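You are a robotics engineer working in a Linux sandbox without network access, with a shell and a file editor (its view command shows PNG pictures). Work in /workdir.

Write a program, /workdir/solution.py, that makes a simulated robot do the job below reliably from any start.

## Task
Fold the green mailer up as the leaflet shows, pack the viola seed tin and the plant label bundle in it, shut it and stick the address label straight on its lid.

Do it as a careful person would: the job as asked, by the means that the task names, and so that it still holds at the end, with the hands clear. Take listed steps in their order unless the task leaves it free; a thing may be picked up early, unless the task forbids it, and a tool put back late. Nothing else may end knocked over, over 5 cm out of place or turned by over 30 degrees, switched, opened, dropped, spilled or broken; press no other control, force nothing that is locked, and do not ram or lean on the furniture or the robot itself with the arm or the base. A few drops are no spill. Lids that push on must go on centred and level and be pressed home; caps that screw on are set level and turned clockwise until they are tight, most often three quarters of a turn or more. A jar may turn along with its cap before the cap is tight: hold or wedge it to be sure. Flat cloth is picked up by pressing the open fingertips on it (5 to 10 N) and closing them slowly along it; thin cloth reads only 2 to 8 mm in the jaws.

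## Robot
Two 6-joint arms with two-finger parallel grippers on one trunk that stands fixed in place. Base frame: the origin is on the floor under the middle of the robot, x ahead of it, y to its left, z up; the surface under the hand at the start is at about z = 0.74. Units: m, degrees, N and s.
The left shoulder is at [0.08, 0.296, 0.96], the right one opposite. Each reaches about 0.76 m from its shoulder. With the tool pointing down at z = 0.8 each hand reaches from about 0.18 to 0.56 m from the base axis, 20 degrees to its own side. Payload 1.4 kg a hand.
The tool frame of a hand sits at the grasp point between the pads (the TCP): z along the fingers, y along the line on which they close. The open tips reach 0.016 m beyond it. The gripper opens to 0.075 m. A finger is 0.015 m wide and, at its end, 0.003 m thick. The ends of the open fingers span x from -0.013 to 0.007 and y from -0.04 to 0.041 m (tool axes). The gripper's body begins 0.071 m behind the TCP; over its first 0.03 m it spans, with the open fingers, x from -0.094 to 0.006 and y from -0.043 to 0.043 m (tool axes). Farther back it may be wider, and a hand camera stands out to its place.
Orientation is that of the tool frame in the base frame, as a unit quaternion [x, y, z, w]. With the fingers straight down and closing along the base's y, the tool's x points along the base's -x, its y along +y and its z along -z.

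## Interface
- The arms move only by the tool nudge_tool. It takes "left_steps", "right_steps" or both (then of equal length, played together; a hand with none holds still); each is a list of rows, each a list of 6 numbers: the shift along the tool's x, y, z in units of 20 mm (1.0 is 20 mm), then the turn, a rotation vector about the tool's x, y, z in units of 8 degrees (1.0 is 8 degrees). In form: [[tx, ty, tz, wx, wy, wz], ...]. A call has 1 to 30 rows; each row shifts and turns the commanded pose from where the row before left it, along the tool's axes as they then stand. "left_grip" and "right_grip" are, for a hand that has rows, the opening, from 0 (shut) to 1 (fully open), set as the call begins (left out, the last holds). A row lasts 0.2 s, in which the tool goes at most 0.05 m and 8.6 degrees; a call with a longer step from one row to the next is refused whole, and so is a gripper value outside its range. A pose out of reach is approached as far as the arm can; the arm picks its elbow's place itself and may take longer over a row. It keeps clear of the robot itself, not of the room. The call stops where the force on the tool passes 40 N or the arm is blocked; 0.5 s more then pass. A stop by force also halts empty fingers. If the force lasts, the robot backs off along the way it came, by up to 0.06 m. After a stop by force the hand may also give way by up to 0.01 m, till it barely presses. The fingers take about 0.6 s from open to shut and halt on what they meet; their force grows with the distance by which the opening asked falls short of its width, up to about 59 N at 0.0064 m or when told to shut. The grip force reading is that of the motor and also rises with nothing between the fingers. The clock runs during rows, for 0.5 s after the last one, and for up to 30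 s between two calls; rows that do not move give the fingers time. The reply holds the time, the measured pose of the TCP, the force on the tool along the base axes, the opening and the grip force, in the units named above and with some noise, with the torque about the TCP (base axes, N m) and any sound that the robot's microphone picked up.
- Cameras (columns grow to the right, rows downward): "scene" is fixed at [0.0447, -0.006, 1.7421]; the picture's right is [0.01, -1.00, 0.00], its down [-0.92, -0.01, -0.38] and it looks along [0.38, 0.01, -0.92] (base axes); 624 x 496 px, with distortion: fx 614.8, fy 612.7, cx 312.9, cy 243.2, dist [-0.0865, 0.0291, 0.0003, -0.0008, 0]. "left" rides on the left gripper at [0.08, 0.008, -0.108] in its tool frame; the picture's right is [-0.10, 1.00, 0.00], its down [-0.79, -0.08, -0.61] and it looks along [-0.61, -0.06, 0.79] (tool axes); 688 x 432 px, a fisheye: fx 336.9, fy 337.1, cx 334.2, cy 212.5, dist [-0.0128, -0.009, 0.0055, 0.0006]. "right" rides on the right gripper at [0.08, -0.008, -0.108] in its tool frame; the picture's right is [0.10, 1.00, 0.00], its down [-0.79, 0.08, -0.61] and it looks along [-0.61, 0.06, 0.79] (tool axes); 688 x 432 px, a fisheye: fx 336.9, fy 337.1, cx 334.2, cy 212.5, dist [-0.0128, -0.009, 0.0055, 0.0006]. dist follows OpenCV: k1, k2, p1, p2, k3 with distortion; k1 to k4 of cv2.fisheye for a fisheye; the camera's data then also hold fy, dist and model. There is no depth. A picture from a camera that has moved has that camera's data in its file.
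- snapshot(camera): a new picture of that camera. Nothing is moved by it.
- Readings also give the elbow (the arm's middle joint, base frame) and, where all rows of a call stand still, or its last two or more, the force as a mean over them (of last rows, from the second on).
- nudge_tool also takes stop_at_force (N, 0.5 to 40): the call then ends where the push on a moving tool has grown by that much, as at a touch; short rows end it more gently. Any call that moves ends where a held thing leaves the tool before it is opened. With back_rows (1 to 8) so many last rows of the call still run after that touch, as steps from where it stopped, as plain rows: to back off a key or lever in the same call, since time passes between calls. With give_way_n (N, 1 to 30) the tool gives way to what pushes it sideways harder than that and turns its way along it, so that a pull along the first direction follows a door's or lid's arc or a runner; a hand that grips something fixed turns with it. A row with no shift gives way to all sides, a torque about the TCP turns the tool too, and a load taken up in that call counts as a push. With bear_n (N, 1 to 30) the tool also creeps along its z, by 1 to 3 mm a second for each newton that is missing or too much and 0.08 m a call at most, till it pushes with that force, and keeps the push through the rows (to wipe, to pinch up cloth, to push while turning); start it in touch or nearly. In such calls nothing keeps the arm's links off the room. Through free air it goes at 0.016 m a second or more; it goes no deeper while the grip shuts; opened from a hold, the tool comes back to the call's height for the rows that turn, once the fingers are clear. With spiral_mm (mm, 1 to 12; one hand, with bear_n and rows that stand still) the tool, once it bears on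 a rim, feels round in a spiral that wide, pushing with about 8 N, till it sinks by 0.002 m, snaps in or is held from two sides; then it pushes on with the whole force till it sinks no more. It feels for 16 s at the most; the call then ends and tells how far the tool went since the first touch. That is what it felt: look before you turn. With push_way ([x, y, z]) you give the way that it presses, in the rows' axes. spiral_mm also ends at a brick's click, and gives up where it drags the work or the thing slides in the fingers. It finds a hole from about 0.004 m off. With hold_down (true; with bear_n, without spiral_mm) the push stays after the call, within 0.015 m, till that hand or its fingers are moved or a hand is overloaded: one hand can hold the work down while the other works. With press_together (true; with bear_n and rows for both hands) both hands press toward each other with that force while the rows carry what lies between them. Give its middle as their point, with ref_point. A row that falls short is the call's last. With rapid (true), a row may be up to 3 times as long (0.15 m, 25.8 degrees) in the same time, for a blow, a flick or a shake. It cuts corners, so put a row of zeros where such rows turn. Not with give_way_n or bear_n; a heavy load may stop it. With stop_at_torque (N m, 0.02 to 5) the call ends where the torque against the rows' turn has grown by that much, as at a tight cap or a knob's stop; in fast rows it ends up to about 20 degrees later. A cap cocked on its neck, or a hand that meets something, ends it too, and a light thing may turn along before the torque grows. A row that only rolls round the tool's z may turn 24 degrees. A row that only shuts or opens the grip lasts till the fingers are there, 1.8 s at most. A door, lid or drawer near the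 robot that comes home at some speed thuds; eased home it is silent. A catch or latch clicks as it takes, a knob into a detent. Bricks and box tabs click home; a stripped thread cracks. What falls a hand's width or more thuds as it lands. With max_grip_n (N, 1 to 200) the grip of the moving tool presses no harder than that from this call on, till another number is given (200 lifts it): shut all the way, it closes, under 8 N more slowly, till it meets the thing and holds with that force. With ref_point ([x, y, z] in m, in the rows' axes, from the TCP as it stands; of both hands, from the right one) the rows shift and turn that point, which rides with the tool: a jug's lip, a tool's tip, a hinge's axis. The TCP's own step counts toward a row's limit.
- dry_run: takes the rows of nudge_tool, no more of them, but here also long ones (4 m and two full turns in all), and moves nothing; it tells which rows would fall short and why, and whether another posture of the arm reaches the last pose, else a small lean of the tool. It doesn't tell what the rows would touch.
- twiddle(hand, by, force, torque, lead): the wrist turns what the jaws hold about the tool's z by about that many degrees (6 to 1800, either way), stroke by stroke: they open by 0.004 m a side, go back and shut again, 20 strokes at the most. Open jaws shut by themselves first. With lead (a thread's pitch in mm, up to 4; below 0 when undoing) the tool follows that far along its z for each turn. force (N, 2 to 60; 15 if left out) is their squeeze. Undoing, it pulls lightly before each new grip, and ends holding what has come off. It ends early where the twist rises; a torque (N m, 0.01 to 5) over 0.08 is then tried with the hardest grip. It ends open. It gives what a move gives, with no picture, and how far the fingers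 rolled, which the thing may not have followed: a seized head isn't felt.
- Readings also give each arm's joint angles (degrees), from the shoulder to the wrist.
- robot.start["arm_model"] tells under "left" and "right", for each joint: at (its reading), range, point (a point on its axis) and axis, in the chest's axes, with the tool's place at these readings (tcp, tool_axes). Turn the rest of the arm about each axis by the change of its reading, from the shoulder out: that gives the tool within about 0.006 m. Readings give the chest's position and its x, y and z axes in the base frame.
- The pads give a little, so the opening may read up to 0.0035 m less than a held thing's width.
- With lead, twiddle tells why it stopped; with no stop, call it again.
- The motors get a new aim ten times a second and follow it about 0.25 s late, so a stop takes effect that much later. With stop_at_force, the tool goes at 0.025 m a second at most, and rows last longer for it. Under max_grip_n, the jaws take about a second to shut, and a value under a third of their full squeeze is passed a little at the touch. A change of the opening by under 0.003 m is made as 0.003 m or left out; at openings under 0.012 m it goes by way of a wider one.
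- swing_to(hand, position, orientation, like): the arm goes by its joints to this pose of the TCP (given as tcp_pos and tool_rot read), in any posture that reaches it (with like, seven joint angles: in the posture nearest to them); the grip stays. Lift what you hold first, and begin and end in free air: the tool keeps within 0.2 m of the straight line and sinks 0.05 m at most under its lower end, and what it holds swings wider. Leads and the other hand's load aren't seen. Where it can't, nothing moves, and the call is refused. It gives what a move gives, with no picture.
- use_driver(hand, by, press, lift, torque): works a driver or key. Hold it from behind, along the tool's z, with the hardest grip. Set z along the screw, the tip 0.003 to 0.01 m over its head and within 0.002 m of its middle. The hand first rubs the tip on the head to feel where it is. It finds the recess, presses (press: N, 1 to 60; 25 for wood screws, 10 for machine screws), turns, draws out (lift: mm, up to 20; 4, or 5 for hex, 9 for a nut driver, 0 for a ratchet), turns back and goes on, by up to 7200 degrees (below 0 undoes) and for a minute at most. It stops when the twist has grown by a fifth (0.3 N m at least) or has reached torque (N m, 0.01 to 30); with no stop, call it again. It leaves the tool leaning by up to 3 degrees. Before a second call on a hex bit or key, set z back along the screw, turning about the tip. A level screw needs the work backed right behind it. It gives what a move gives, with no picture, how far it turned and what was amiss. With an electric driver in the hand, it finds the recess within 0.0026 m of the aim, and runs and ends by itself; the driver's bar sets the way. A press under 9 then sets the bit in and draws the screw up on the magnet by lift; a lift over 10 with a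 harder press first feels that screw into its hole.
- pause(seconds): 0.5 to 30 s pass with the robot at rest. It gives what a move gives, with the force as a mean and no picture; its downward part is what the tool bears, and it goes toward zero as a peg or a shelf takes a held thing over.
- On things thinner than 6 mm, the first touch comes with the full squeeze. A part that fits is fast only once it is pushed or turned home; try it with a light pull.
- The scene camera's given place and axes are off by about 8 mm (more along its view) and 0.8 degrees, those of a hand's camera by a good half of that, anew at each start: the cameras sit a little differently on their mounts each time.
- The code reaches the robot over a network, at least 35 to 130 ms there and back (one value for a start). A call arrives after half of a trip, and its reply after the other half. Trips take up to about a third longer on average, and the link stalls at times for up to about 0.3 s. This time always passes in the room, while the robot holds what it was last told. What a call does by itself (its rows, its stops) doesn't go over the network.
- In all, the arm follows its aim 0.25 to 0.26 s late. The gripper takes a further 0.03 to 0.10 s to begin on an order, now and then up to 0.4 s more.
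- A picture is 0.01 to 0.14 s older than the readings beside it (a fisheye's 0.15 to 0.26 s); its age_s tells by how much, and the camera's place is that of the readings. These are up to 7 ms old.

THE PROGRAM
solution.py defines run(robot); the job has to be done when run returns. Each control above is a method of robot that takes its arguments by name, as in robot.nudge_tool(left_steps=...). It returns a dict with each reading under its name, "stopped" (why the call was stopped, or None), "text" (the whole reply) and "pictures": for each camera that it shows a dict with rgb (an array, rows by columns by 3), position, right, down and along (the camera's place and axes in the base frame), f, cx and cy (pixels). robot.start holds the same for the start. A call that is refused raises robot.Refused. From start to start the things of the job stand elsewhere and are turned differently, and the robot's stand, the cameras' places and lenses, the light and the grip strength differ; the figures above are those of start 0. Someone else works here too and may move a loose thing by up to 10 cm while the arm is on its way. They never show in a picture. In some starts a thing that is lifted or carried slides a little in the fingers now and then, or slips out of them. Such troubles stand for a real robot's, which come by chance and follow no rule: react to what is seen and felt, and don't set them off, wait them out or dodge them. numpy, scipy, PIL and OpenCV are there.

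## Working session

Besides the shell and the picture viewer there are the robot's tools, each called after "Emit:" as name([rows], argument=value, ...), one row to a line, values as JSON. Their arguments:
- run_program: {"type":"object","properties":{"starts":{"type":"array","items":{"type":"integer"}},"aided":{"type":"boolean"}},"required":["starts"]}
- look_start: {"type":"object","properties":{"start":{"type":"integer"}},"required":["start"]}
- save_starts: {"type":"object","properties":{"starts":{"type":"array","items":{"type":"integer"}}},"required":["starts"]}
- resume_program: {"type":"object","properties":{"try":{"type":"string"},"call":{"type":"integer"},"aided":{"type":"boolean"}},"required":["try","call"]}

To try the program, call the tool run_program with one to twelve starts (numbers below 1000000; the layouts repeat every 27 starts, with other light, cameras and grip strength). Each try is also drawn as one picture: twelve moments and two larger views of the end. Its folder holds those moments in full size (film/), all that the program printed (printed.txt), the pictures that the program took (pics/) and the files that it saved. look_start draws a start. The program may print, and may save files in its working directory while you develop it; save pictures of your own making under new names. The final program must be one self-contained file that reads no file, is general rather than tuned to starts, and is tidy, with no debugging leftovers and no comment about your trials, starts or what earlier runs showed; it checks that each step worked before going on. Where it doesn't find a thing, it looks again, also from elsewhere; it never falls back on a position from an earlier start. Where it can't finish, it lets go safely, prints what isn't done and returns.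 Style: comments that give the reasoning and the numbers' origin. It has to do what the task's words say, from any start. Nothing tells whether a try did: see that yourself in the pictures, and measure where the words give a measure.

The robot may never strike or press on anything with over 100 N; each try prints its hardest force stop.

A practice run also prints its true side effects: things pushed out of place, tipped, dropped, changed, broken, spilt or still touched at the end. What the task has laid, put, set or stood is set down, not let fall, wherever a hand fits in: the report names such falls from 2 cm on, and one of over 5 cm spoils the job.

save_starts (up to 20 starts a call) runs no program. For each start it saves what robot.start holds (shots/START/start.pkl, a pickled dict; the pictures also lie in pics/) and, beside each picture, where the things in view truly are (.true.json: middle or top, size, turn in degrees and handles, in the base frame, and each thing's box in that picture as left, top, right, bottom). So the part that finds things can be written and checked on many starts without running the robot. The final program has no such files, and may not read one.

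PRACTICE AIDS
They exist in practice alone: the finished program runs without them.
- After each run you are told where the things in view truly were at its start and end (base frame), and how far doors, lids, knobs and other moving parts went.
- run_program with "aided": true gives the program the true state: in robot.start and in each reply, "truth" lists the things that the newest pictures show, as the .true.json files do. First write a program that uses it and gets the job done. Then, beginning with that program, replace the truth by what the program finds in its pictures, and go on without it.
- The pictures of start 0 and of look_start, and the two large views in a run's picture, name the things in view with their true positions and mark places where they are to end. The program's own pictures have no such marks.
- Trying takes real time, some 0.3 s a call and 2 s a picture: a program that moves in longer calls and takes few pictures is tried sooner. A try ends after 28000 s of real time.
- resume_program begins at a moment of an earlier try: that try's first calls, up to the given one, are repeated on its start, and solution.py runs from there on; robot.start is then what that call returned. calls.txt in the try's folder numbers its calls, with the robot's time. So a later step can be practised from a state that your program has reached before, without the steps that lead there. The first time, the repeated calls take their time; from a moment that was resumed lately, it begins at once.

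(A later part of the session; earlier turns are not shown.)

```bash
cd /workdir && cat src/3_arm.py src/4_rig.py
```

```text
# ---------------------------------------------------------------------------- the arms

# From robot.start['arm_model']: a turret, three pitch joints, a swing out of the arm's plane
# and a roll. Counted as below, both arms are the same.
SHOULDER, UPPER_ARM, FOREARM, WRIST = 20.0, 264.0, 252.4, 73.9
ELBOW_KINK = np.radians(13.76)  # the elbow's reading when the arm is straight
WRIST_TO_TCP = vec(44, 0, 166.4)
JOINT_LOW = np.radians([-146, -86, 18, -86.5, -86.5, -116.5])
JOINT_HIGH = np.radians([146, 116, 173, 86.5, 86.5, 116.5])
# Measured by pressing on the table and by reversing: the joints' stiffness (N mm a radian), how
# far weight pulls each past its aim and how far friction leaves it behind.
JOINT_STIFFNESS = 1000 * vec(64, 64, 64, 16, 10, 7.7)
JOINT_SAG = np.radians([0, 0.18, 0.22, -0.1, 0, 0])
JOINT_LAG = np.radians([0.23, 0.25, 0.57, 0.58, 0.45, 0.35])
SHOULDER_LAG = np.radians(0.0008)  # more per mm of lever of elbow, wrist and hand together

TIP = vec(-3, 0, 15.5)  # between the ends of the fingers, in tool axes
OPEN = 75.0
# The hand's bulk as balls, in tool axes with their radii: body, wrist and camera.
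HAND_BALLS = np.array([[-65, 0, -95, 42], [-20, 0, -95, 42], [-44, 0, -160, 33], [88, 0, -118, 25]])
FINGER_BALLS = [(-3, 1, 10, 7), (-17, 4, -24, 17)]  # y is counted from the pad


def linkage(q):
    """The TCP, the tool's axes, and a point and the axis of each joint, from the arm's base."""
    turret = rotation(Z * q[0])
    upper, fore, wrist = (turret @ rotation(Y * a) for a in (q[1], q[1] + q[2] - ELBOW_KINK, q[1] + q[2] + q[3]))
    tool = wrist @ rotation(-X * q[4]) @ rotation(Z * q[5])
    points = np.cumsum([0 * X, SHOULDER * turret[:, 0], UPPER_ARM * upper[:, 2], FOREARM * fore[:, 2],
                        WRIST * wrist[:, 2], 0 * X], 0)
    axes = np.array([Z, turret[:, 1], turret[:, 1], turret[:, 1], -wrist[:, 0], tool[:, 2]])
    return points[-1] + tool @ WRIST_TO_TCP, tool, points, axes


def posture(tcp, tool):
    """The inverse of linkage with the elbow up, for one pose or many. Too far a pose gives an
    elbow angle below the straight arm's."""
    centre = tcp - tool @ WRIST_TO_TCP
    turret = np.arctan2(centre[..., 1], centre[..., 0])
    outward = np.stack([np.cos(turret), np.sin(turret), 0 * turret], -1)
    sideways = np.cross(Z, outward)
    x, y, z = np.moveaxis(tool, -1, 0)
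    pitch = np.arctan2((z * outward).sum(-1), z[..., 2]) % (2 * np.pi)
    swing = np.arcsin(np.clip((z * sideways).sum(-1), -1, 1))
    swing_axis = -np.cos(pitch)[..., None] * outward + np.sin(pitch)[..., None] * Z
    roll = np.arctan2((y * swing_axis).sum(-1), -(x * swing_axis).sum(-1))
    out, up = norm(centre[..., :2]) - SHOULDER - WRIST * np.sin(pitch), centre[..., 2] - WRIST * np.cos(pitch)
    cosine = (out ** 2 + up ** 2 - UPPER_ARM ** 2 - FOREARM ** 2) / (2 * UPPER_ARM * FOREARM)
    bend = np.arccos(np.clip(cosine, -1, 1))
    shoulder = np.arctan2(out, up) - np.arctan2(FOREARM * np.sin(bend), UPPER_ARM + FOREARM * np.cos(bend))
    elbow = bend + ELBOW_KINK
    return np.stack([turret, shoulder, elbow - 2 * np.maximum(cosine - 1, 0), pitch - shoulder - elbow, swing, roll], -1)


def leeway(q):
    """Degrees from the nearer end of each joint's range."""
    return np.degrees(np.minimum(q - JOINT_LOW, JOINT_HIGH - q))


def chest_guards(tcp, tool):
    """The camera and the wrist: the robot refuses a command that brings these too near its chest."""
    return np.array([tcp + tool @ HAND_BALLS[3, :3], tcp - tool @ WRIST_TO_TCP])


def chest_room(guards):
    """Each must be far enough ahead or high enough; the limits are where dry runs fall short."""
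    return np.maximum(guards[..., 0] - (178, 205), guards[..., 2] - (880, 965)).min(-1)


# A step of a path: the fingertips' place, the tool's axes, the force they are to exert and the
# number of rows. What is left out stays as it was.
To = namedtuple('To', 'point turn push rows', defaults=(None,) * 4)


class Arm:
    """One arm: its calibration, its readings, and the commands that get its fingertips to a place."""

    # Spreads of the calibration's unknowns, from the robot's description: six joint offsets,
    # then shift and turn of the arm's base and of the camera on its mount (mm and radians).
    DOUBT = np.repeat([0.05, 0.05, 5, 0.015, 4, 0.01], 3)

    def __init__(self, name, start):
        self.name, self.suffix = name, '' if name == 'left' else '_r'
        self.mirror = np.eye(3) if name == 'left' else MIRROR
        joints = 1000 * (np.array(start['arm_model'][name]['point']) + start['chest position'])
        self.base = vec(*joints[0, :2], joints[1, 2])
        self.errors = np.zeros(18)
        self.read(start)
        tcp, tool = self.reading
        eye, axes = Picture(start['pictures'][name], np.ones(3)).told
        self.mount = tool.T @ (eye - tcp), tool.T @ axes
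        self.resync()

    def own(self, name):
        """The panel of that name on this arm's side."""
        return name + self.suffix if name + self.suffix in PANELS else name

    def read(self, reply):
        self.reading = (1000 * np.array(reply[self.name + '_tcp_pos']),
                        Rotation.from_quat(reply[self.name + '_tool_rot']).as_matrix())
        self.q = posture(self.reading[0] - self.base, self.reading[1])
        self.force = np.array(reply[self.name + '_force'])
        self.gap = 1000 * reply[self.name + '_finger_gap']

    def resync(self, sent=None):
        """Aim at where the hand is. After a stop the robot's command is that pose too."""
        self.sent, self.aim_q, self.aim = sent or self.reading, self.q, self.true_pose(self.q)
        self.push, self.heading = np.zeros(3), np.zeros(6)

    def told_pose(self, q):
        tcp, tool = linkage(q)[:2]
        return self.base + tcp, tool

    def true_pose(self, q, errors=None):
        errors = self.errors if errors is None else errors
        tcp, tool = linkage(q + errors[:6])[:2]
        tilt = rotation(errors[9:12])
        return self.base + errors[6:9] + tilt @ tcp, tilt @ tool

    def true_camera(self, q, errors=None):
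        errors = self.errors if errors is None else errors
        tcp, tool = self.true_pose(q, errors)
        return tcp + tool @ (self.mount[0] + errors[12:15]), tool @ rotation(errors[15:]) @ self.mount[1]

    def balls(self, q):
        """The hand's balls in the room, then those of the wrist's motor and of the forearm."""
        tcp, tool, points, axes = linkage(q + self.errors[:6])
        centres = [*(tcp + HAND_BALLS[:, :3] @ tool.T), points[4] + 70 * axes[4], *np.linspace(points[3], points[2], 4)]
        return self.base + centres, np.r_[HAND_BALLS[:, 3], 30, np.full(4, 36)]

    def joints_at(self, step, frame, tip=TIP):
        """The joints for a step of a path, whether or not they are within their range."""
        end, tool, _ = self.goal(step, frame, self.mirror @ tip)
        return self.joints_for(end - tool @ self.mirror @ tip, tool)

    def joints_of(self, picture):
        """The joints' readings at a picture, which follow from its camera's told place."""
        tool = picture.told[1] @ self.mount[1].T
        return posture(picture.told[0] - tool @ self.mount[0] - self.base, tool)

    def joints_for(self, tcp, tool):
        tilt = rotation(self.errors[9:12])
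        return posture((tcp - self.base - self.errors[6:9]) @ tilt, tilt.T @ tool) - self.errors[:6]

    def solve(self, point, tool, tip):
        """Joints that put the tip on the point. Beyond their range the tool's attitude gives way."""
        q = self.joints_for(point - tool @ tip, tool)
        if (q > JOINT_LOW).all() and (q < JOINT_HIGH).all():
            return q

        def misses(q):
            tcp, turned = self.true_pose(q)
            return np.r_[tcp + turned @ tip - point, 10 * rotvec_of(turned @ tool.T)]

        best = least_squares(misses, np.clip(q, JOINT_LOW + 0.01, JOINT_HIGH - 0.01), bounds=(JOINT_LOW, JOINT_HIGH),
                             ftol=1e-4)
        if norm(best.fun[:3]) > 5:
            raise Trouble(f'the {self.name} hand cannot reach that far')
        return best.x

    def command(self, q, push, tip):
        """The pose to ask for so that the soft joints come to rest at q and exert that push."""
        self.heading = np.clip(self.heading + (q - self.aim_q) / np.radians(0.15), -1, 1)
        self.aim_q = q
        tcp, tool, points, axes = linkage(q + self.errors[:6])
        torques = (np.cross(axes, tcp + tool @ tip - points) @ push)
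        levers = norm(np.array([points[2], points[3], tcp - tool @ vec(44, 0, 100)])[:, :2] - points[1, :2]).sum()
        lag = JOINT_LAG + np.eye(6)[1] * SHOULDER_LAG * levers
        return self.told_pose(np.clip(q - JOINT_SAG + lag * self.heading + torques / JOINT_STIFFNESS,
                                      JOINT_LOW - 0.015, JOINT_HIGH + 0.015))

    def goal(self, step, frame, tip):
        """The tip's place, the tool's axes and the push at the end of a step, in the base frame."""
        origin, axes = frame[0], frame[1] @ self.mirror
        return (self.aim[0] + self.aim[1] @ tip if step.point is None else origin + axes @ step.point,
                self.aim[1] if step.turn is None else axes @ step.turn @ self.mirror,
                self.push if step.push is None else axes @ (step.push * np.ones(3)))

    def plan(self, steps, frame, tip, stride):
        """One command a row. The tip goes straight; the attitude goes the way of the joints."""
        tip, commands = self.mirror @ tip, []
        for step in steps:
            start, q0, push0 = self.aim[0] + self.aim[1] @ tip, self.aim_q, self.push
            end, tool, push = self.goal(step, frame, tip)
            q1 = self.solve(end, tool, tip)
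            rows = step.rows or int(np.ceil(max(norm(end - start) / stride, np.degrees(abs(q1 - q0).max()) / 8,
                                                norm(rotvec_of(tool @ self.aim[1].T)) / np.radians(6.5),
                                                norm(push - push0) / 5, 1) - 1e-6))
            for t in np.arange(1, rows + 1) / rows:
                q = q1 if t == 1 else self.solve(start + t * (end - start), self.true_pose(q0 + t * (q1 - q0))[1], tip)
                commands.append(self.command(q, push0 + t * (push - push0), tip))
            self.aim, self.push = (end - tool @ tip, tool), push
        return commands

    def local(self, pose, frame, tip):
        axes = frame[1] @ self.mirror
        return (pose[0] + pose[1] @ self.mirror @ tip - frame[0]) @ axes, axes.T @ pose[1] @ self.mirror


# ---------------------------------------------------------------------------- moving and looking

class Rig:
    """The two arms and three cameras, and what is known of the mailer."""

    def __init__(self, robot):
        self.robot = robot
        self.left, self.right = self.arms = Arm('left', robot.start), Arm('right', robot.start)
        self.scene_error = np.zeros(6)
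        self.table_colours = {}
        self.mailer = None
        self.sounds = ''

    def call(self, control, **arguments):
        try:
            reply = getattr(self.robot, control)(**arguments)
        except self.robot.Refused as refusal:
            raise Trouble(f'{control} was refused: {refusal}') from refusal
        if 'left_tcp_pos' in reply:
            for arm in self.arms:
                arm.read(reply)
            self.sounds += ' '.join(re.findall('heard: (.*)', reply['text'])) + ' '
        return reply

    def other(self, arm):
        return self.right if arm is self.left else self.left

    def settle(self, arm):
        """Rows are relative, so the robot's command has to be known: this sets it to where the hand is."""
        arm.resync()
        self.call('swing_to', hand=arm.name, position=(arm.sent[0] / 1000).tolist(),
                  orientation=Rotation.from_matrix(arm.sent[1]).as_quat().tolist())

    def move(self, paths, frame=None, tip=TIP, stride=20, gap=None, squeeze=200, still=0):
        """Play a path for one arm or for both, in the mailer's frame unless another is given."""
        plans = {arm: arm.plan(steps or [To()], frame or self.mailer.frame, tip, stride) for arm, steps in paths.items()}
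        length = max(map(len, plans.values())) + still
        queue = [{arm: plan[min(i, len(plan) - 1)] for arm, plan in plans.items()} for i in range(length)]
        options = {} if gap is None else {arm.name + '_grip': gap / OPEN for arm in paths}
        # Lifting the limit on the squeeze while opening jerks what is held, so it is only set to close.
        if gap is not None and all(gap <= max(arm.gap, 0) for arm in paths):
            options['max_grip_n'] = squeeze
        interruptions = 0
        while queue:
            rows, sources = self.rows_for(queue)
            reply = self.call('nudge_tool', **options, **{arm.name + '_steps': rows[arm] for arm in rows})
            options, stop = {}, reply['stopped']
            short = re.search(r'out of reach.*?row (\d+).*?short by ([\d.]+) m and ([\d.]+) deg', reply['text'])
            interruptions += bool(stop or short)
            shifted = re.search(r'row (\d+) \((\w+) hand\): the held thing left', stop or '')
            if shifted and getattr(self, shifted.group(2)).gap > 0.8 and interruptions < 5:
                # Card that only shifts in the jaws also stops the call. That takes the push out
                # of both hands, so both are sent their commands again.
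                queue = [{**{arm: arm.sent for arm in self.arms}, **entry}
                         for entry in queue[sources[min(int(shifted.group(1)), len(sources)) - 1]:]]
                for arm in self.arms:
                    arm.sent = arm.reading
            elif stop:
                for arm in self.arms:
                    arm.resync()
                raise Trouble(f'a move {stop}')
            elif short:
                # A row that falls short ends the call, and the command stays where that row got to.
                done = sources[int(short.group(1)) - 1]
                for arm in rows:
                    arm.sent = queue[done][arm]
                if float(short.group(2)) > 0.002 or float(short.group(3)) > 4 or interruptions >= 5:
                    for arm in rows:
                        arm.resync(arm.sent)
                    raise Trouble('a move fell short')
                queue = queue[done + 1:]
            else:
                queue = queue[sources[-1] + 1:]

    @staticmethod
    def rows_for(queue):
        """As much of the queue as fits in one call, and the entry that each row comes from."""
        rows, sources = {arm: [] for arm in queue[0]}, []
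        for i, entry in enumerate(queue):
            changes = {arm: (tcp - arm.sent[0], rotvec_of(arm.sent[1].T @ tool)) for arm, (tcp, tool) in entry.items()}
            # A row may go 50 mm and 8.6 degrees, and a call may have 30 rows.
            count = 1 + int(max(max(norm(shift) / 49, np.degrees(norm(turn)) / 8.5) for shift, turn in changes.values()))
            if len(sources) + count > 30:
                break
            for arm, (shift, turn) in changes.items():
                for k in range(count):
                    axes = arm.sent[1] @ rotation(turn * k / count)
                    rows[arm].append((np.r_[shift @ axes / 20, np.degrees(turn) / 8] / count).tolist())
                arm.sent = entry[arm]
            sources += [i] * count
        return rows, sources

    def go(self, arm, *steps, **options):
        self.move({arm: steps}, **options)

    def check(self, ok, complaint):
        if not ok:
            raise Trouble(complaint)

    def pinch(self, arm, squeeze, *steps, between=(1, 6.5), frame=None):
        """Shut the jaws, which takes a second under a limit. One layer of card reads 2 to 3.5 mm."""
        self.go(arm, *steps, frame=frame, gap=0, squeeze=squeeze, still=2 if steps else 5)
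        self.mark('pinched')
        self.check(between[0] < arm.gap < between[1], f'the {arm.name} jaws shut on {arm.gap:.1f} mm')

    def hold_still(self, arm, seconds):
        """Give the crease in these jaws time to set."""
        self.mark('top')
        self.check(arm.gap > 1, f'the card slipped from the {arm.name} jaws')
        self.wait(seconds)

    def wait(self, seconds):
        self.call('pause', seconds=seconds)

    def mark(self, tag):
        pass

    def at(self, arm, tip=TIP, frame=None):
        """Where the fingertips are, in the arm's own mirrored frame."""
        return arm.local(arm.true_pose(arm.q), frame or self.mailer.frame, tip)[0]

    def aimed_at(self, arm, tip=TIP, frame=None):
        return arm.local(arm.aim, frame or self.mailer.frame, tip)[0]

    def picture(self, camera, shot=None):
        picture = Picture(shot or self.call('snapshot', camera=camera)['pictures'][camera], self.table_colours.get(camera))
        picture.arm = {arm.name: arm for arm in self.arms}.get(camera)
        self.place_camera(picture)
        return picture

    def camera_of(self, picture, errors):
        if picture.arm:
            return picture.arm.true_camera(picture.arm.joints_of(picture), errors)
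        return picture.told[0] + errors[:3], rotation(errors[3:]) @ picture.told[1]

    def place_camera(self, picture):
        picture.eye, picture.axes = self.camera_of(picture, picture.arm.errors if picture.arm else self.scene_error)

    # ------------------------------------------------------------------------ calibration

    def park(self, *arms):
        """Out to the side and above everything on the table."""
        self.move({arm: [To(vec(260, 340, 190), leaning(5, 0))] for arm in arms}, frame=flat_frame(0, 0, 0), stride=45)

    def find_blank(self):
        """From the scene camera, and once more with the arms out of its way if that is unclear."""
        for attempt in range(3):
            try:
                picture = self.picture('scene')
                poses = grid(np.arange(180, 580, 14), np.arange(-320, 321, 14), np.arange(-55, 56, 5))
                mailer, score = search_pose(Mailer((0, 0, 0)), [picture], poses)
                if score > 0.45:
                    self.mailer = fit_mailer(mailer, [picture], (20, 20, 8), {}, (0.1, 0.01), (20, 12, 8, 5, 3), True).mailer
                    return picture
            except Trouble:
                pass
            self.move({arm: [To(vec(260 - 60 * attempt, 380 + 50 * attempt, 200), leaning(5, 10))] for arm in self.arms},
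                      frame=flat_frame(0, 0, 0), stride=45)
        raise Trouble('the flat mailer was not found')

    def camera_slopes(self, arm, q):
        """How the hand camera's place depends on the calibration's unknowns, each scaled by its spread."""
        eye, axes = arm.true_camera(q)
        moved = [arm.true_camera(q, arm.errors + 0.01 * change) for change in np.diag(Arm.DOUBT)]
        return 100 * np.array([np.r_[e - eye, 250 * rotvec_of(a @ axes.T)] for e, a in moved]).T

    def calibration_postures(self, arm, lens, count=11):
        """Postures that see much of the blank's outline and together tell most about the arm."""
        rng, (origin, axes) = np.random.default_rng(0), self.mailer.frame
        corners = self.mailer.edges[:, :, 0].reshape(-1, 3)
        corners = corners[norm(corners - origin) > 120]
        candidates = []
        for _ in range(3000):
            tool = leaning(rng.uniform(-10, 45), rng.uniform(-50, 20), rng.uniform(-120, 120))
            tool = axes @ arm.mirror @ tool @ arm.mirror
            q = arm.joints_for(origin + axes @ arm.mirror @ rng.uniform((-60, -30, 110), (130, 130, 170)), tool)
            if tool[2, 2] > -0.6 or leeway(q).min() < 11.5:
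                continue
            lens.eye, lens.axes = arm.true_camera(q)
            pixels = lens.pixels(corners)
            # The hand fills the picture's lower part, and the chest plate reaches out to x = 110.
            seen = (abs(pixels[:, 0] - lens.middle[0]) < 290) & (pixels[:, 1] > 20) & (pixels[:, 1] < 300)
            if seen.mean() > 0.6 and min(lens.eye[0], arm.true_pose(q)[0][0] - 130 * tool[0, 2]) > 215 and len(candidates) < 120:
                candidates.append((q, self.camera_slopes(arm, q)))
        chosen, known = [], np.eye(18)
        while candidates and len(chosen) < count:
            q, slopes = candidates.pop(np.argmax([np.linalg.slogdet(known + s.T @ s)[1] for _, s in candidates]))
            known += slopes.T @ slopes
            chosen.append(q)
        route = [arm.q]
        while chosen:
            route.append(chosen.pop(np.argmin([abs(q - route[-1]).max() for q in chosen])))
        return route[1:]

    def sight(self, picture, doubt):
        """The camera's place in the blank's frame as this picture tells it, and its weights; or None."""
        self.place_camera(picture)
        reaches = [r for r in (40, 30, 20, 14, 10, 7, 5, 3, 2, 2) if r <= 8 * doubt]
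        fit = fit_mailer(self.mailer, [picture], (1e-3,) * 3, {}, (4 * doubt, doubt), reaches, True)
        eye, axes = picture.eye + fit.cameras[0, :3], rotation(np.radians(fit.cameras[0, 3:])) @ picture.axes
        match = match_edges(self.mailer, picture, eye, axes)
        fits = (abs(match.gap) < 2 * edge_noise(match, picture))[match.firm]
        if fits.sum() < 120 or fits.mean() < 0.7:
            return None
        # A hand rests about 0.6 mm and 0.15 degrees off any calibration.
        spread = np.linalg.inv(fit.weight[3:, 3:]) + np.diag(np.repeat([0.6, 0.15], 3) ** 2) * (picture.arm is not None)
        origin, turn = self.mailer.frame
        return picture, (eye - origin) @ turn, turn.T @ axes, np.linalg.cholesky(np.linalg.inv(spread)).T

    def adjust(self, sights):
        """The errors of both arms and of the scene camera, and the blank's pose, that fit all sights."""
        doubt = np.r_[Arm.DOUBT, Arm.DOUBT, np.repeat([10, 0.012], 3), 100, 100, 20]
        slots = {self.left: slice(0, 18), self.right: slice(18, 36), None: slice(36, 42)}
        centre = np.r_[np.zeros(42), self.mailer.pose]
        unknowns = np.r_[self.left.errors, self.right.errors, self.scene_error, self.mailer.pose]

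        def miss(sight, values):
            picture, eye, axes, weights = sight
            origin, turn = flat_frame(*values[42:])
            expected = self.camera_of(picture, values[slots[picture.arm]])
            return weights @ np.r_[expected[0] - origin - turn @ eye, np.degrees(rotvec_of(expected[1] @ (turn @ axes).T))]

        for round_ in range(3):
            weight, pull = np.eye(45), (unknowns - centre) / doubt
            for sight in sights:
                now, slope = miss(sight, unknowns), np.zeros((6, 45))
                for k in np.r_[slots[sight[0].arm], 42:45]:
                    slope[:, k] = 1000 * (miss(sight, unknowns + np.eye(45)[k] * doubt / 1000) - now)
                trust = 1 / (1 + now @ now / 30) if round_ else 1
                weight += trust * slope.T @ slope
                pull += trust * slope.T @ now
            unknowns -= doubt * np.linalg.solve(weight, pull)
        self.left.errors, self.right.errors, self.scene_error = (unknowns[s] for s in slots.values())
        self.mailer = Mailer(unknowns[42:])
        return np.array([norm(miss(sight, unknowns)) for sight in sights])

    def calibrate(self):
        """The hands are some degrees and so a centimetre or two from where they read. The flat
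        blank is a target of known shape: each hand looks at it from many postures."""
        for arm in self.arms:
            self.settle(arm)
        for _ in range(3):
            pictures = [self.find_blank()]
            self.table_colours['scene'] = pictures[0].table_colour
            self.park(*self.arms)
            pictures.append(self.picture('scene'))
            sights = list(filter(None, [self.sight(p, 5) for p in pictures]))
            for arm in self.arms:
                lens = Picture(self.robot.start['pictures'][arm.name], np.ones(3))
                for i, q in enumerate(self.calibration_postures(arm, lens)):
                    # By the joints' readings, so that the path does not change as the calibration grows.
                    arm.aim = arm.true_pose(arm.aim_q)
                    tcp, tool = arm.true_pose(q)
                    self.go(arm, To(arm.mirror @ tcp, arm.mirror @ tool @ arm.mirror), frame=flat_frame(0, 0, 0, 0),
                            tip=0 * TIP, stride=45, gap=OPEN, still=1)
                    pictures.append(self.picture(arm.name))
                    sights += filter(None, [self.sight(pictures[-1], 5)])
                    if i in (0, 3):
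                        self.adjust(sights)
                    if i % 4 == 1:  # the arm now hides another part of the table
                        pictures.append(self.picture('scene'))
                self.table_colours[arm.name] = np.median([p.table_colour for p in pictures if p.arm is arm], 0)
                arm.aim = arm.true_pose(arm.aim_q)
                self.park(arm)
                pictures.append(self.picture('scene'))
                self.adjust(sights)
            sights = list(filter(None, [self.sight(p, 1) for p in pictures]))
            misses = self.adjust(sights)
            for arm in self.arms:
                arm.aim = arm.true_pose(arm.aim_q)
            for picture in pictures:
                self.place_camera(picture)
            # Sights that disagree mean that the blank was moved meanwhile.
            agreeing = [sight[0].arm for sight, miss in zip(sights, misses) if miss < 7]
            if min(map(agreeing.count, self.arms)) >= 8 and agreeing.count(None) >= 3:
                return pictures
        raise Trouble('the arms could not be calibrated on the blank')
```

```bash
cd /workdir && cat src/5_watch.py src/6_survey.py
```

```text
# ---------------------------------------------------------------------------- following the mailer

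def misfit(mailer, pictures, reach):
    """Counts the edge points farther than about reach from the model, and the model's points on background."""
    total, dots = 0.0, mailer.dots()
    for picture in pictures:
        match = match_edges(mailer, picture, picture.eye, picture.axes)
        squares = (match.gap / np.where(match.firm, reach, 0.6 * reach)) ** 2
        total += np.where(match.firm, 1, 0.4) @ (squares / (1 + squares)) + 2 * picture.lookup(picture.background, dots).sum()
    return total


def explained(mailer, pictures):
    """The share of the outline in all pictures that the model accounts for."""
    matches = [match_edges(mailer, picture, picture.eye, picture.axes) for picture in pictures]
    hits = np.concatenate([(abs(m.gap) < 3 + m.depth / 250)[m.firm] for m in matches])
    return hits.sum() / max(len(hits), 60)


def refit(before, pictures, expected, locked):
    """Creases just worked on may be anywhere from where they were to beyond where they are
    expected. They are scanned through that span, and then everything is polished together."""
    if before.angles['back'] > 45:  # the upright lid sways at any touch, and its end is far out
        expected = {'lid': before.angles['lid'], **expected}
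    doubts = {crease: 20 if crease in expected else 4 for crease in CREASES if crease not in locked}
    spans = {crease: sorted((before.angles[crease], expected[crease])) for crease in doubts if crease in expected}

    def cost(mailer, reach):
        return misfit(mailer, pictures, reach) + sum(abs(mailer.angles[c] - expected[c]) for c in spans) / 10

    def scan(mailer, reach):
        for crease, (low, high) in spans.items():
            tries = [mailer.with_angles(**{crease: angle}) for angle in np.arange(low - 15, high + 25, 6)]
            mailer = min([mailer] + tries, key=lambda m: cost(m, reach))
        return mailer

    def polish(mailer, reaches):
        return fit_mailer(mailer, pictures, (20, 20, 10), doubts, (0.8, 0.2), reaches).mailer

    starts = [before.with_angles(**expected), before][:1 + (len(spans) > 1)]
    rough = [polish(scan(start, 7), (16, 10, 7)) for start in starts]
    return polish(scan(min(rough, key=lambda m: cost(m, 4)), 3.5), (7, 5, 3, 2))


class Watcher(Rig):
    """Keeps the mailer's pose and crease angles up to date."""

    def __init__(self, robot):
        super().__init__(robot)
        self.locked = set()  # creases that can no longer move, or no longer be seen
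        self.expected = {}  # creases worked on since the last look, and where they should be now

    def angles(self, arm):
        """The crease angles, with this arm's side under the left side's names."""
        return {name: self.mailer.angles[arm.own(name)] for name in CREASES if not name.endswith('_r')}

    def lock(self, arm, **angles):
        angles = {arm.own(name): angle for name, angle in angles.items()}
        self.mailer = self.mailer.with_angles(**angles)
        self.locked = self.locked | set(angles)

    def expect(self, arm, **angles):
        self.expected = {**self.expected, **{arm.own(name): angle for name, angle in angles.items()}}

    def look(self):
        """Refit the mailer to new pictures. An arm that pushes bends unread, so its camera is left out."""
        self.pictures = [self.picture(camera) for camera in ['scene'] + [a.name for a in self.arms if not a.push.any()]]
        self.mailer, self.expected = self.track(self.pictures, self.expected), {}

    def confirm(self, arm, **least):
        """Look, and make sure that these creases are folded at least so far."""
        self.look()
        for name, angle in least.items():
            self.check(self.angles(arm)[name] >= angle, f'the crease {arm.own(name)} is at {self.angles(arm)[name]:.0f} degrees')

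    def track(self, pictures, expected):
        mailer = refit(self.mailer, pictures, expected, self.locked)
        if explained(mailer, pictures) < 0.7:  # it may have been moved: up to 10 cm, and turned
            poses = self.mailer.pose + grid(*[np.arange(-132, 133, 12)] * 2, np.arange(-36, 37, 6))
            moved = Mailer(search_pose(self.mailer.with_angles(**expected), pictures, poses)[0].pose, self.mailer.angles)
            mailer = min(mailer, refit(moved, pictures, expected, self.locked), key=lambda m: misfit(m, pictures, 4))
        return mailer


# ---------------------------------------------------------------------------- the rest of the table

# patches are the rectangles that one sees from above, outermost first, with their colours. sure
# is the correlation that a clear view of the thing passes and nothing else on the table reaches.
Thing = namedtuple('Thing', 'name length width height sure patches')
TIN = Thing('viola seed tin', 85, 55, 17, 0.66, (
    (105, 75, (0.75, 0.75, 0.78)), (86, 56, (0.65, 0.55, 1.15)), (77, 47, (1.8, 1.85, 1.95)), (66, 24, (1.45, 1.45, 1.65))))
BUNDLE = Thing('plant label bundle', 120, 22, 16, 0.7, (
    (140, 46, (0.85, 0.85, 0.85)), (112, 23, (1.6, 1.5, 1.28)), (43, 23, (1.3, 1.05, 0.6))))
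LABEL = Thing('address label', 85, 60, 75, 0.8, ((105, 100, (0.4, 0.45, 0.55)), (85, 60, (1.5, 1.6, 1.8))))
# Brightness, then two colour differences. These count for more, since shadows leave them alone.
OPPONENTS = np.array([[1, 1, 1], [5, 0, -5], [4, -8, 4]], np.float32).T

Sighting = namedtuple('Sighting', 'score frame')


def ticks(span, step):
    count = int(span / step / 2)
    return step * np.arange(-count, count + 1)


def template(thing, step):
    along, across = (ticks(side, step) for side in thing.patches[0][:2])
    image = np.zeros((len(along), len(across), 3)) + thing.patches[0][2]
    for length, width, colour in thing.patches[1:]:
        cover = np.outer(*(np.clip((side / 2 - abs(t)) / step + 0.5, 0, 1) for side, t in ((length, along), (width, across))))
        image += cover[..., None] * (colour - image)
    return image.astype(np.float32) @ OPPONENTS


def locate(thing, picture, centre, reach, rise=0):
    """The level thing near centre that looks most like it, by correlation from coarse to fine."""
    colours, yaw, z = picture.rgb @ OPPONENTS, 0, TABLE_Z + thing.height + rise
    for step, reach, turns in ((3, reach, ticks(180, 8)), (1, 6, ticks(12, 2)), (0.5, 2, ticks(3, 0.3))):
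        model, found = template(thing, step), []
        along, across = (ticks(side + 2 * reach, step) for side in thing.patches[0][:2])
        flat = grid(along, across, [0]).reshape(len(along), len(across), 3)
        for turn in yaw + turns:
            origin, axes = flat_frame(*centre[:2], turn, z)
            points = origin + flat @ axes.T
            view = cv2.remap(colours, picture.pixels(points).astype(np.float32), None, cv2.INTER_LINEAR)
            scores = np.nan_to_num(cv2.matchTemplate(view, model, cv2.TM_CCOEFF_NORMED))
            row, column = np.unravel_index(scores.argmax(), scores.shape)
            found.append((scores.max(), turn, points[row + len(model) // 2, column + model.shape[1] // 2]))
        score, yaw, centre = max(found, key=lambda f: f[0])
    return Sighting(score, flat_frame(*centre[:2], (yaw + 90) % 180 - 90, z - thing.height))


class Room:
    """A map of the table: its edge, and what stands on it in three classes of height."""

    STEP = 5
    CELLS = np.stack(np.meshgrid(np.arange(110, 820, STEP), np.arange(-620, 620, STEP), TABLE_Z, indexing='ij'), -1)[:, :, 0]

    def __init__(self, pictures):
        """The pictures show the flat blank, which counts as bare table."""
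        self.times_bare = sum(self.shown(picture, picture.table | picture.mailer) for picture in pictures)
        bare = binary_opening(sum(self.shown(picture, picture.table) for picture in pictures) >= 2, iterations=4)
        hull = cv2.convexHull(cv2.findNonZero(bare.astype(np.uint8)))
        self.top = cv2.fillConvexPoly(np.zeros(bare.shape, np.uint8), hull, 1) > 0
        self.outside = self.distances(self.top)
        self.places, self.obstacles = {}, {}

    def shown(self, picture, mask):
        """The cells that show within a mask, slivers aside."""
        return picture.lookup(cv2.morphologyEx(mask.astype(np.uint8), cv2.MORPH_OPEN, np.ones((7, 7))), self.CELLS).astype(int)

    def distances(self, inside):
        """From that region to each cell; negative within."""
        if not inside.any():
            return np.full(inside.shape, 1000.0)
        return self.STEP * (distance_transform_edt(~inside) - distance_transform_edt(inside) - 0.5 + inside)

    def under(self, thing, length, width, shift=0):
        if thing not in self.places:
            return np.zeros_like(self.top)
        origin, axes = self.places[thing]
        return (abs((self.CELLS - origin) @ axes - shift * X)[..., :2] < (length / 2, width / 2)).all(-1)

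    def update(self, pictures):
        self.times_bare += sum(self.shown(picture, picture.table) for picture in pictures)
        covered = binary_opening((self.times_bare < 2) & (self.outside < -10), iterations=2)
        feeder = self.distances(self.under(LABEL, 130, 122, 37))  # it stands behind and under the label
        low = covered | self.under(TIN, TIN.length, TIN.width) | self.under(BUNDLE, BUNDLE.length, BUNDLE.width)
        # The table shows again behind what lies flat, but not behind a standing leaflet.
        tall = binary_propagation(self.CELLS[..., 0] > 780, mask=covered & (feeder > 35)) & covered
        self.obstacles = {25: self.distances(low), LABEL.height: feeder, 400: self.distances(tall)}

    def lookup(self, field, points):
        cells = np.rint((points[..., :2] - self.CELLS[0, 0, :2]) / self.STEP).astype(int)
        return field[np.clip(cells[..., 0], 0, len(field) - 1), np.clip(cells[..., 1], 0, field.shape[1] - 1)]

    def clearance(self, points, credit=0):
        """From each point to the nearest obstacle. All but the low ones may be credited with more."""
        fields = self.lookup(np.stack(list(self.obstacles.values()), -1), points)
        heights = np.array(list(self.obstacles))
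        return (np.maximum(fields, points[..., 2:] - TABLE_Z - heights + credit) + credit * (heights > 25)).min(-1)


class Surveyor(Watcher):
    """Knows where the loose things lie."""

    def __init__(self, robot):
        super().__init__(robot)
        self.room, self.pictures = None, []
        self.loose = [TIN, BUNDLE, LABEL]

    def hand_for(self, thing):
        return self.right if thing is LABEL else self.left

    def notice(self, thing, pictures, reach=None):
        """Note where the thing is, from the first picture that shows it: within reach of where it
        was, or else anywhere on its hand's side of the table."""
        centre = self.room.places[thing][0] if reach else self.hand_for(thing).mirror @ vec(430, 270, 0)
        for picture in pictures:
            if picture.arm in (None, self.hand_for(thing)):
                sighting = locate(thing, picture, centre, reach or 330)
                if sighting.score > thing.sure:
                    self.room.places[thing] = sighting.frame
                    return True
        return False

    def search(self, thing):
        """Look from one place after another, high enough to pass over the open lid's wings."""
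        arm = self.hand_for(thing)
        for x, y in ((260, 340), (420, 330), (500, 420), (330, 480), (480, 270), (260, 200)):
            self.go(arm, To(vec(x, y, 200), leaning(25 * (x > 400), 0)), frame=flat_frame(0, 0, 0), gap=OPEN, stride=35, still=1)
            if self.notice(thing, [self.picture(arm.name), self.picture('scene')]):
                return
        raise Trouble(f'the {thing.name} was not found')

    def survey(self):
        pictures = self.calibrate()
        self.room, self.pictures = Room(pictures), pictures[-1:]
        for thing in self.loose:
            if not self.notice(thing, sorted(pictures[::-1], key=lambda picture: picture.fisheye)[:10]):
                self.search(thing)
                self.park(self.hand_for(thing))
        self.room.update(self.pictures)

    def hover(self, thing, approach):
        """Bring the hand over the thing and look again just before touching it: it may have been moved."""
        arm = self.hand_for(thing)
        for _ in range(4):
            origin, axes = self.room.places[thing]
            approach((origin, axes))
            if not self.notice(thing, [self.picture(arm.name)], 140):
                self.search(thing)
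            elif norm(self.room.places[thing][0] - origin) < 15 and abs(self.room.places[thing][1][:, 0] @ axes[:, 1]) < 0.17:
                new = self.room.places[thing]
                return new[0], new[1] @ about(Z, 180 * (new[1][:, 0] @ axes[:, 0] < 0))
        raise Trouble(f'the {thing.name} could not be made out from close by')
```

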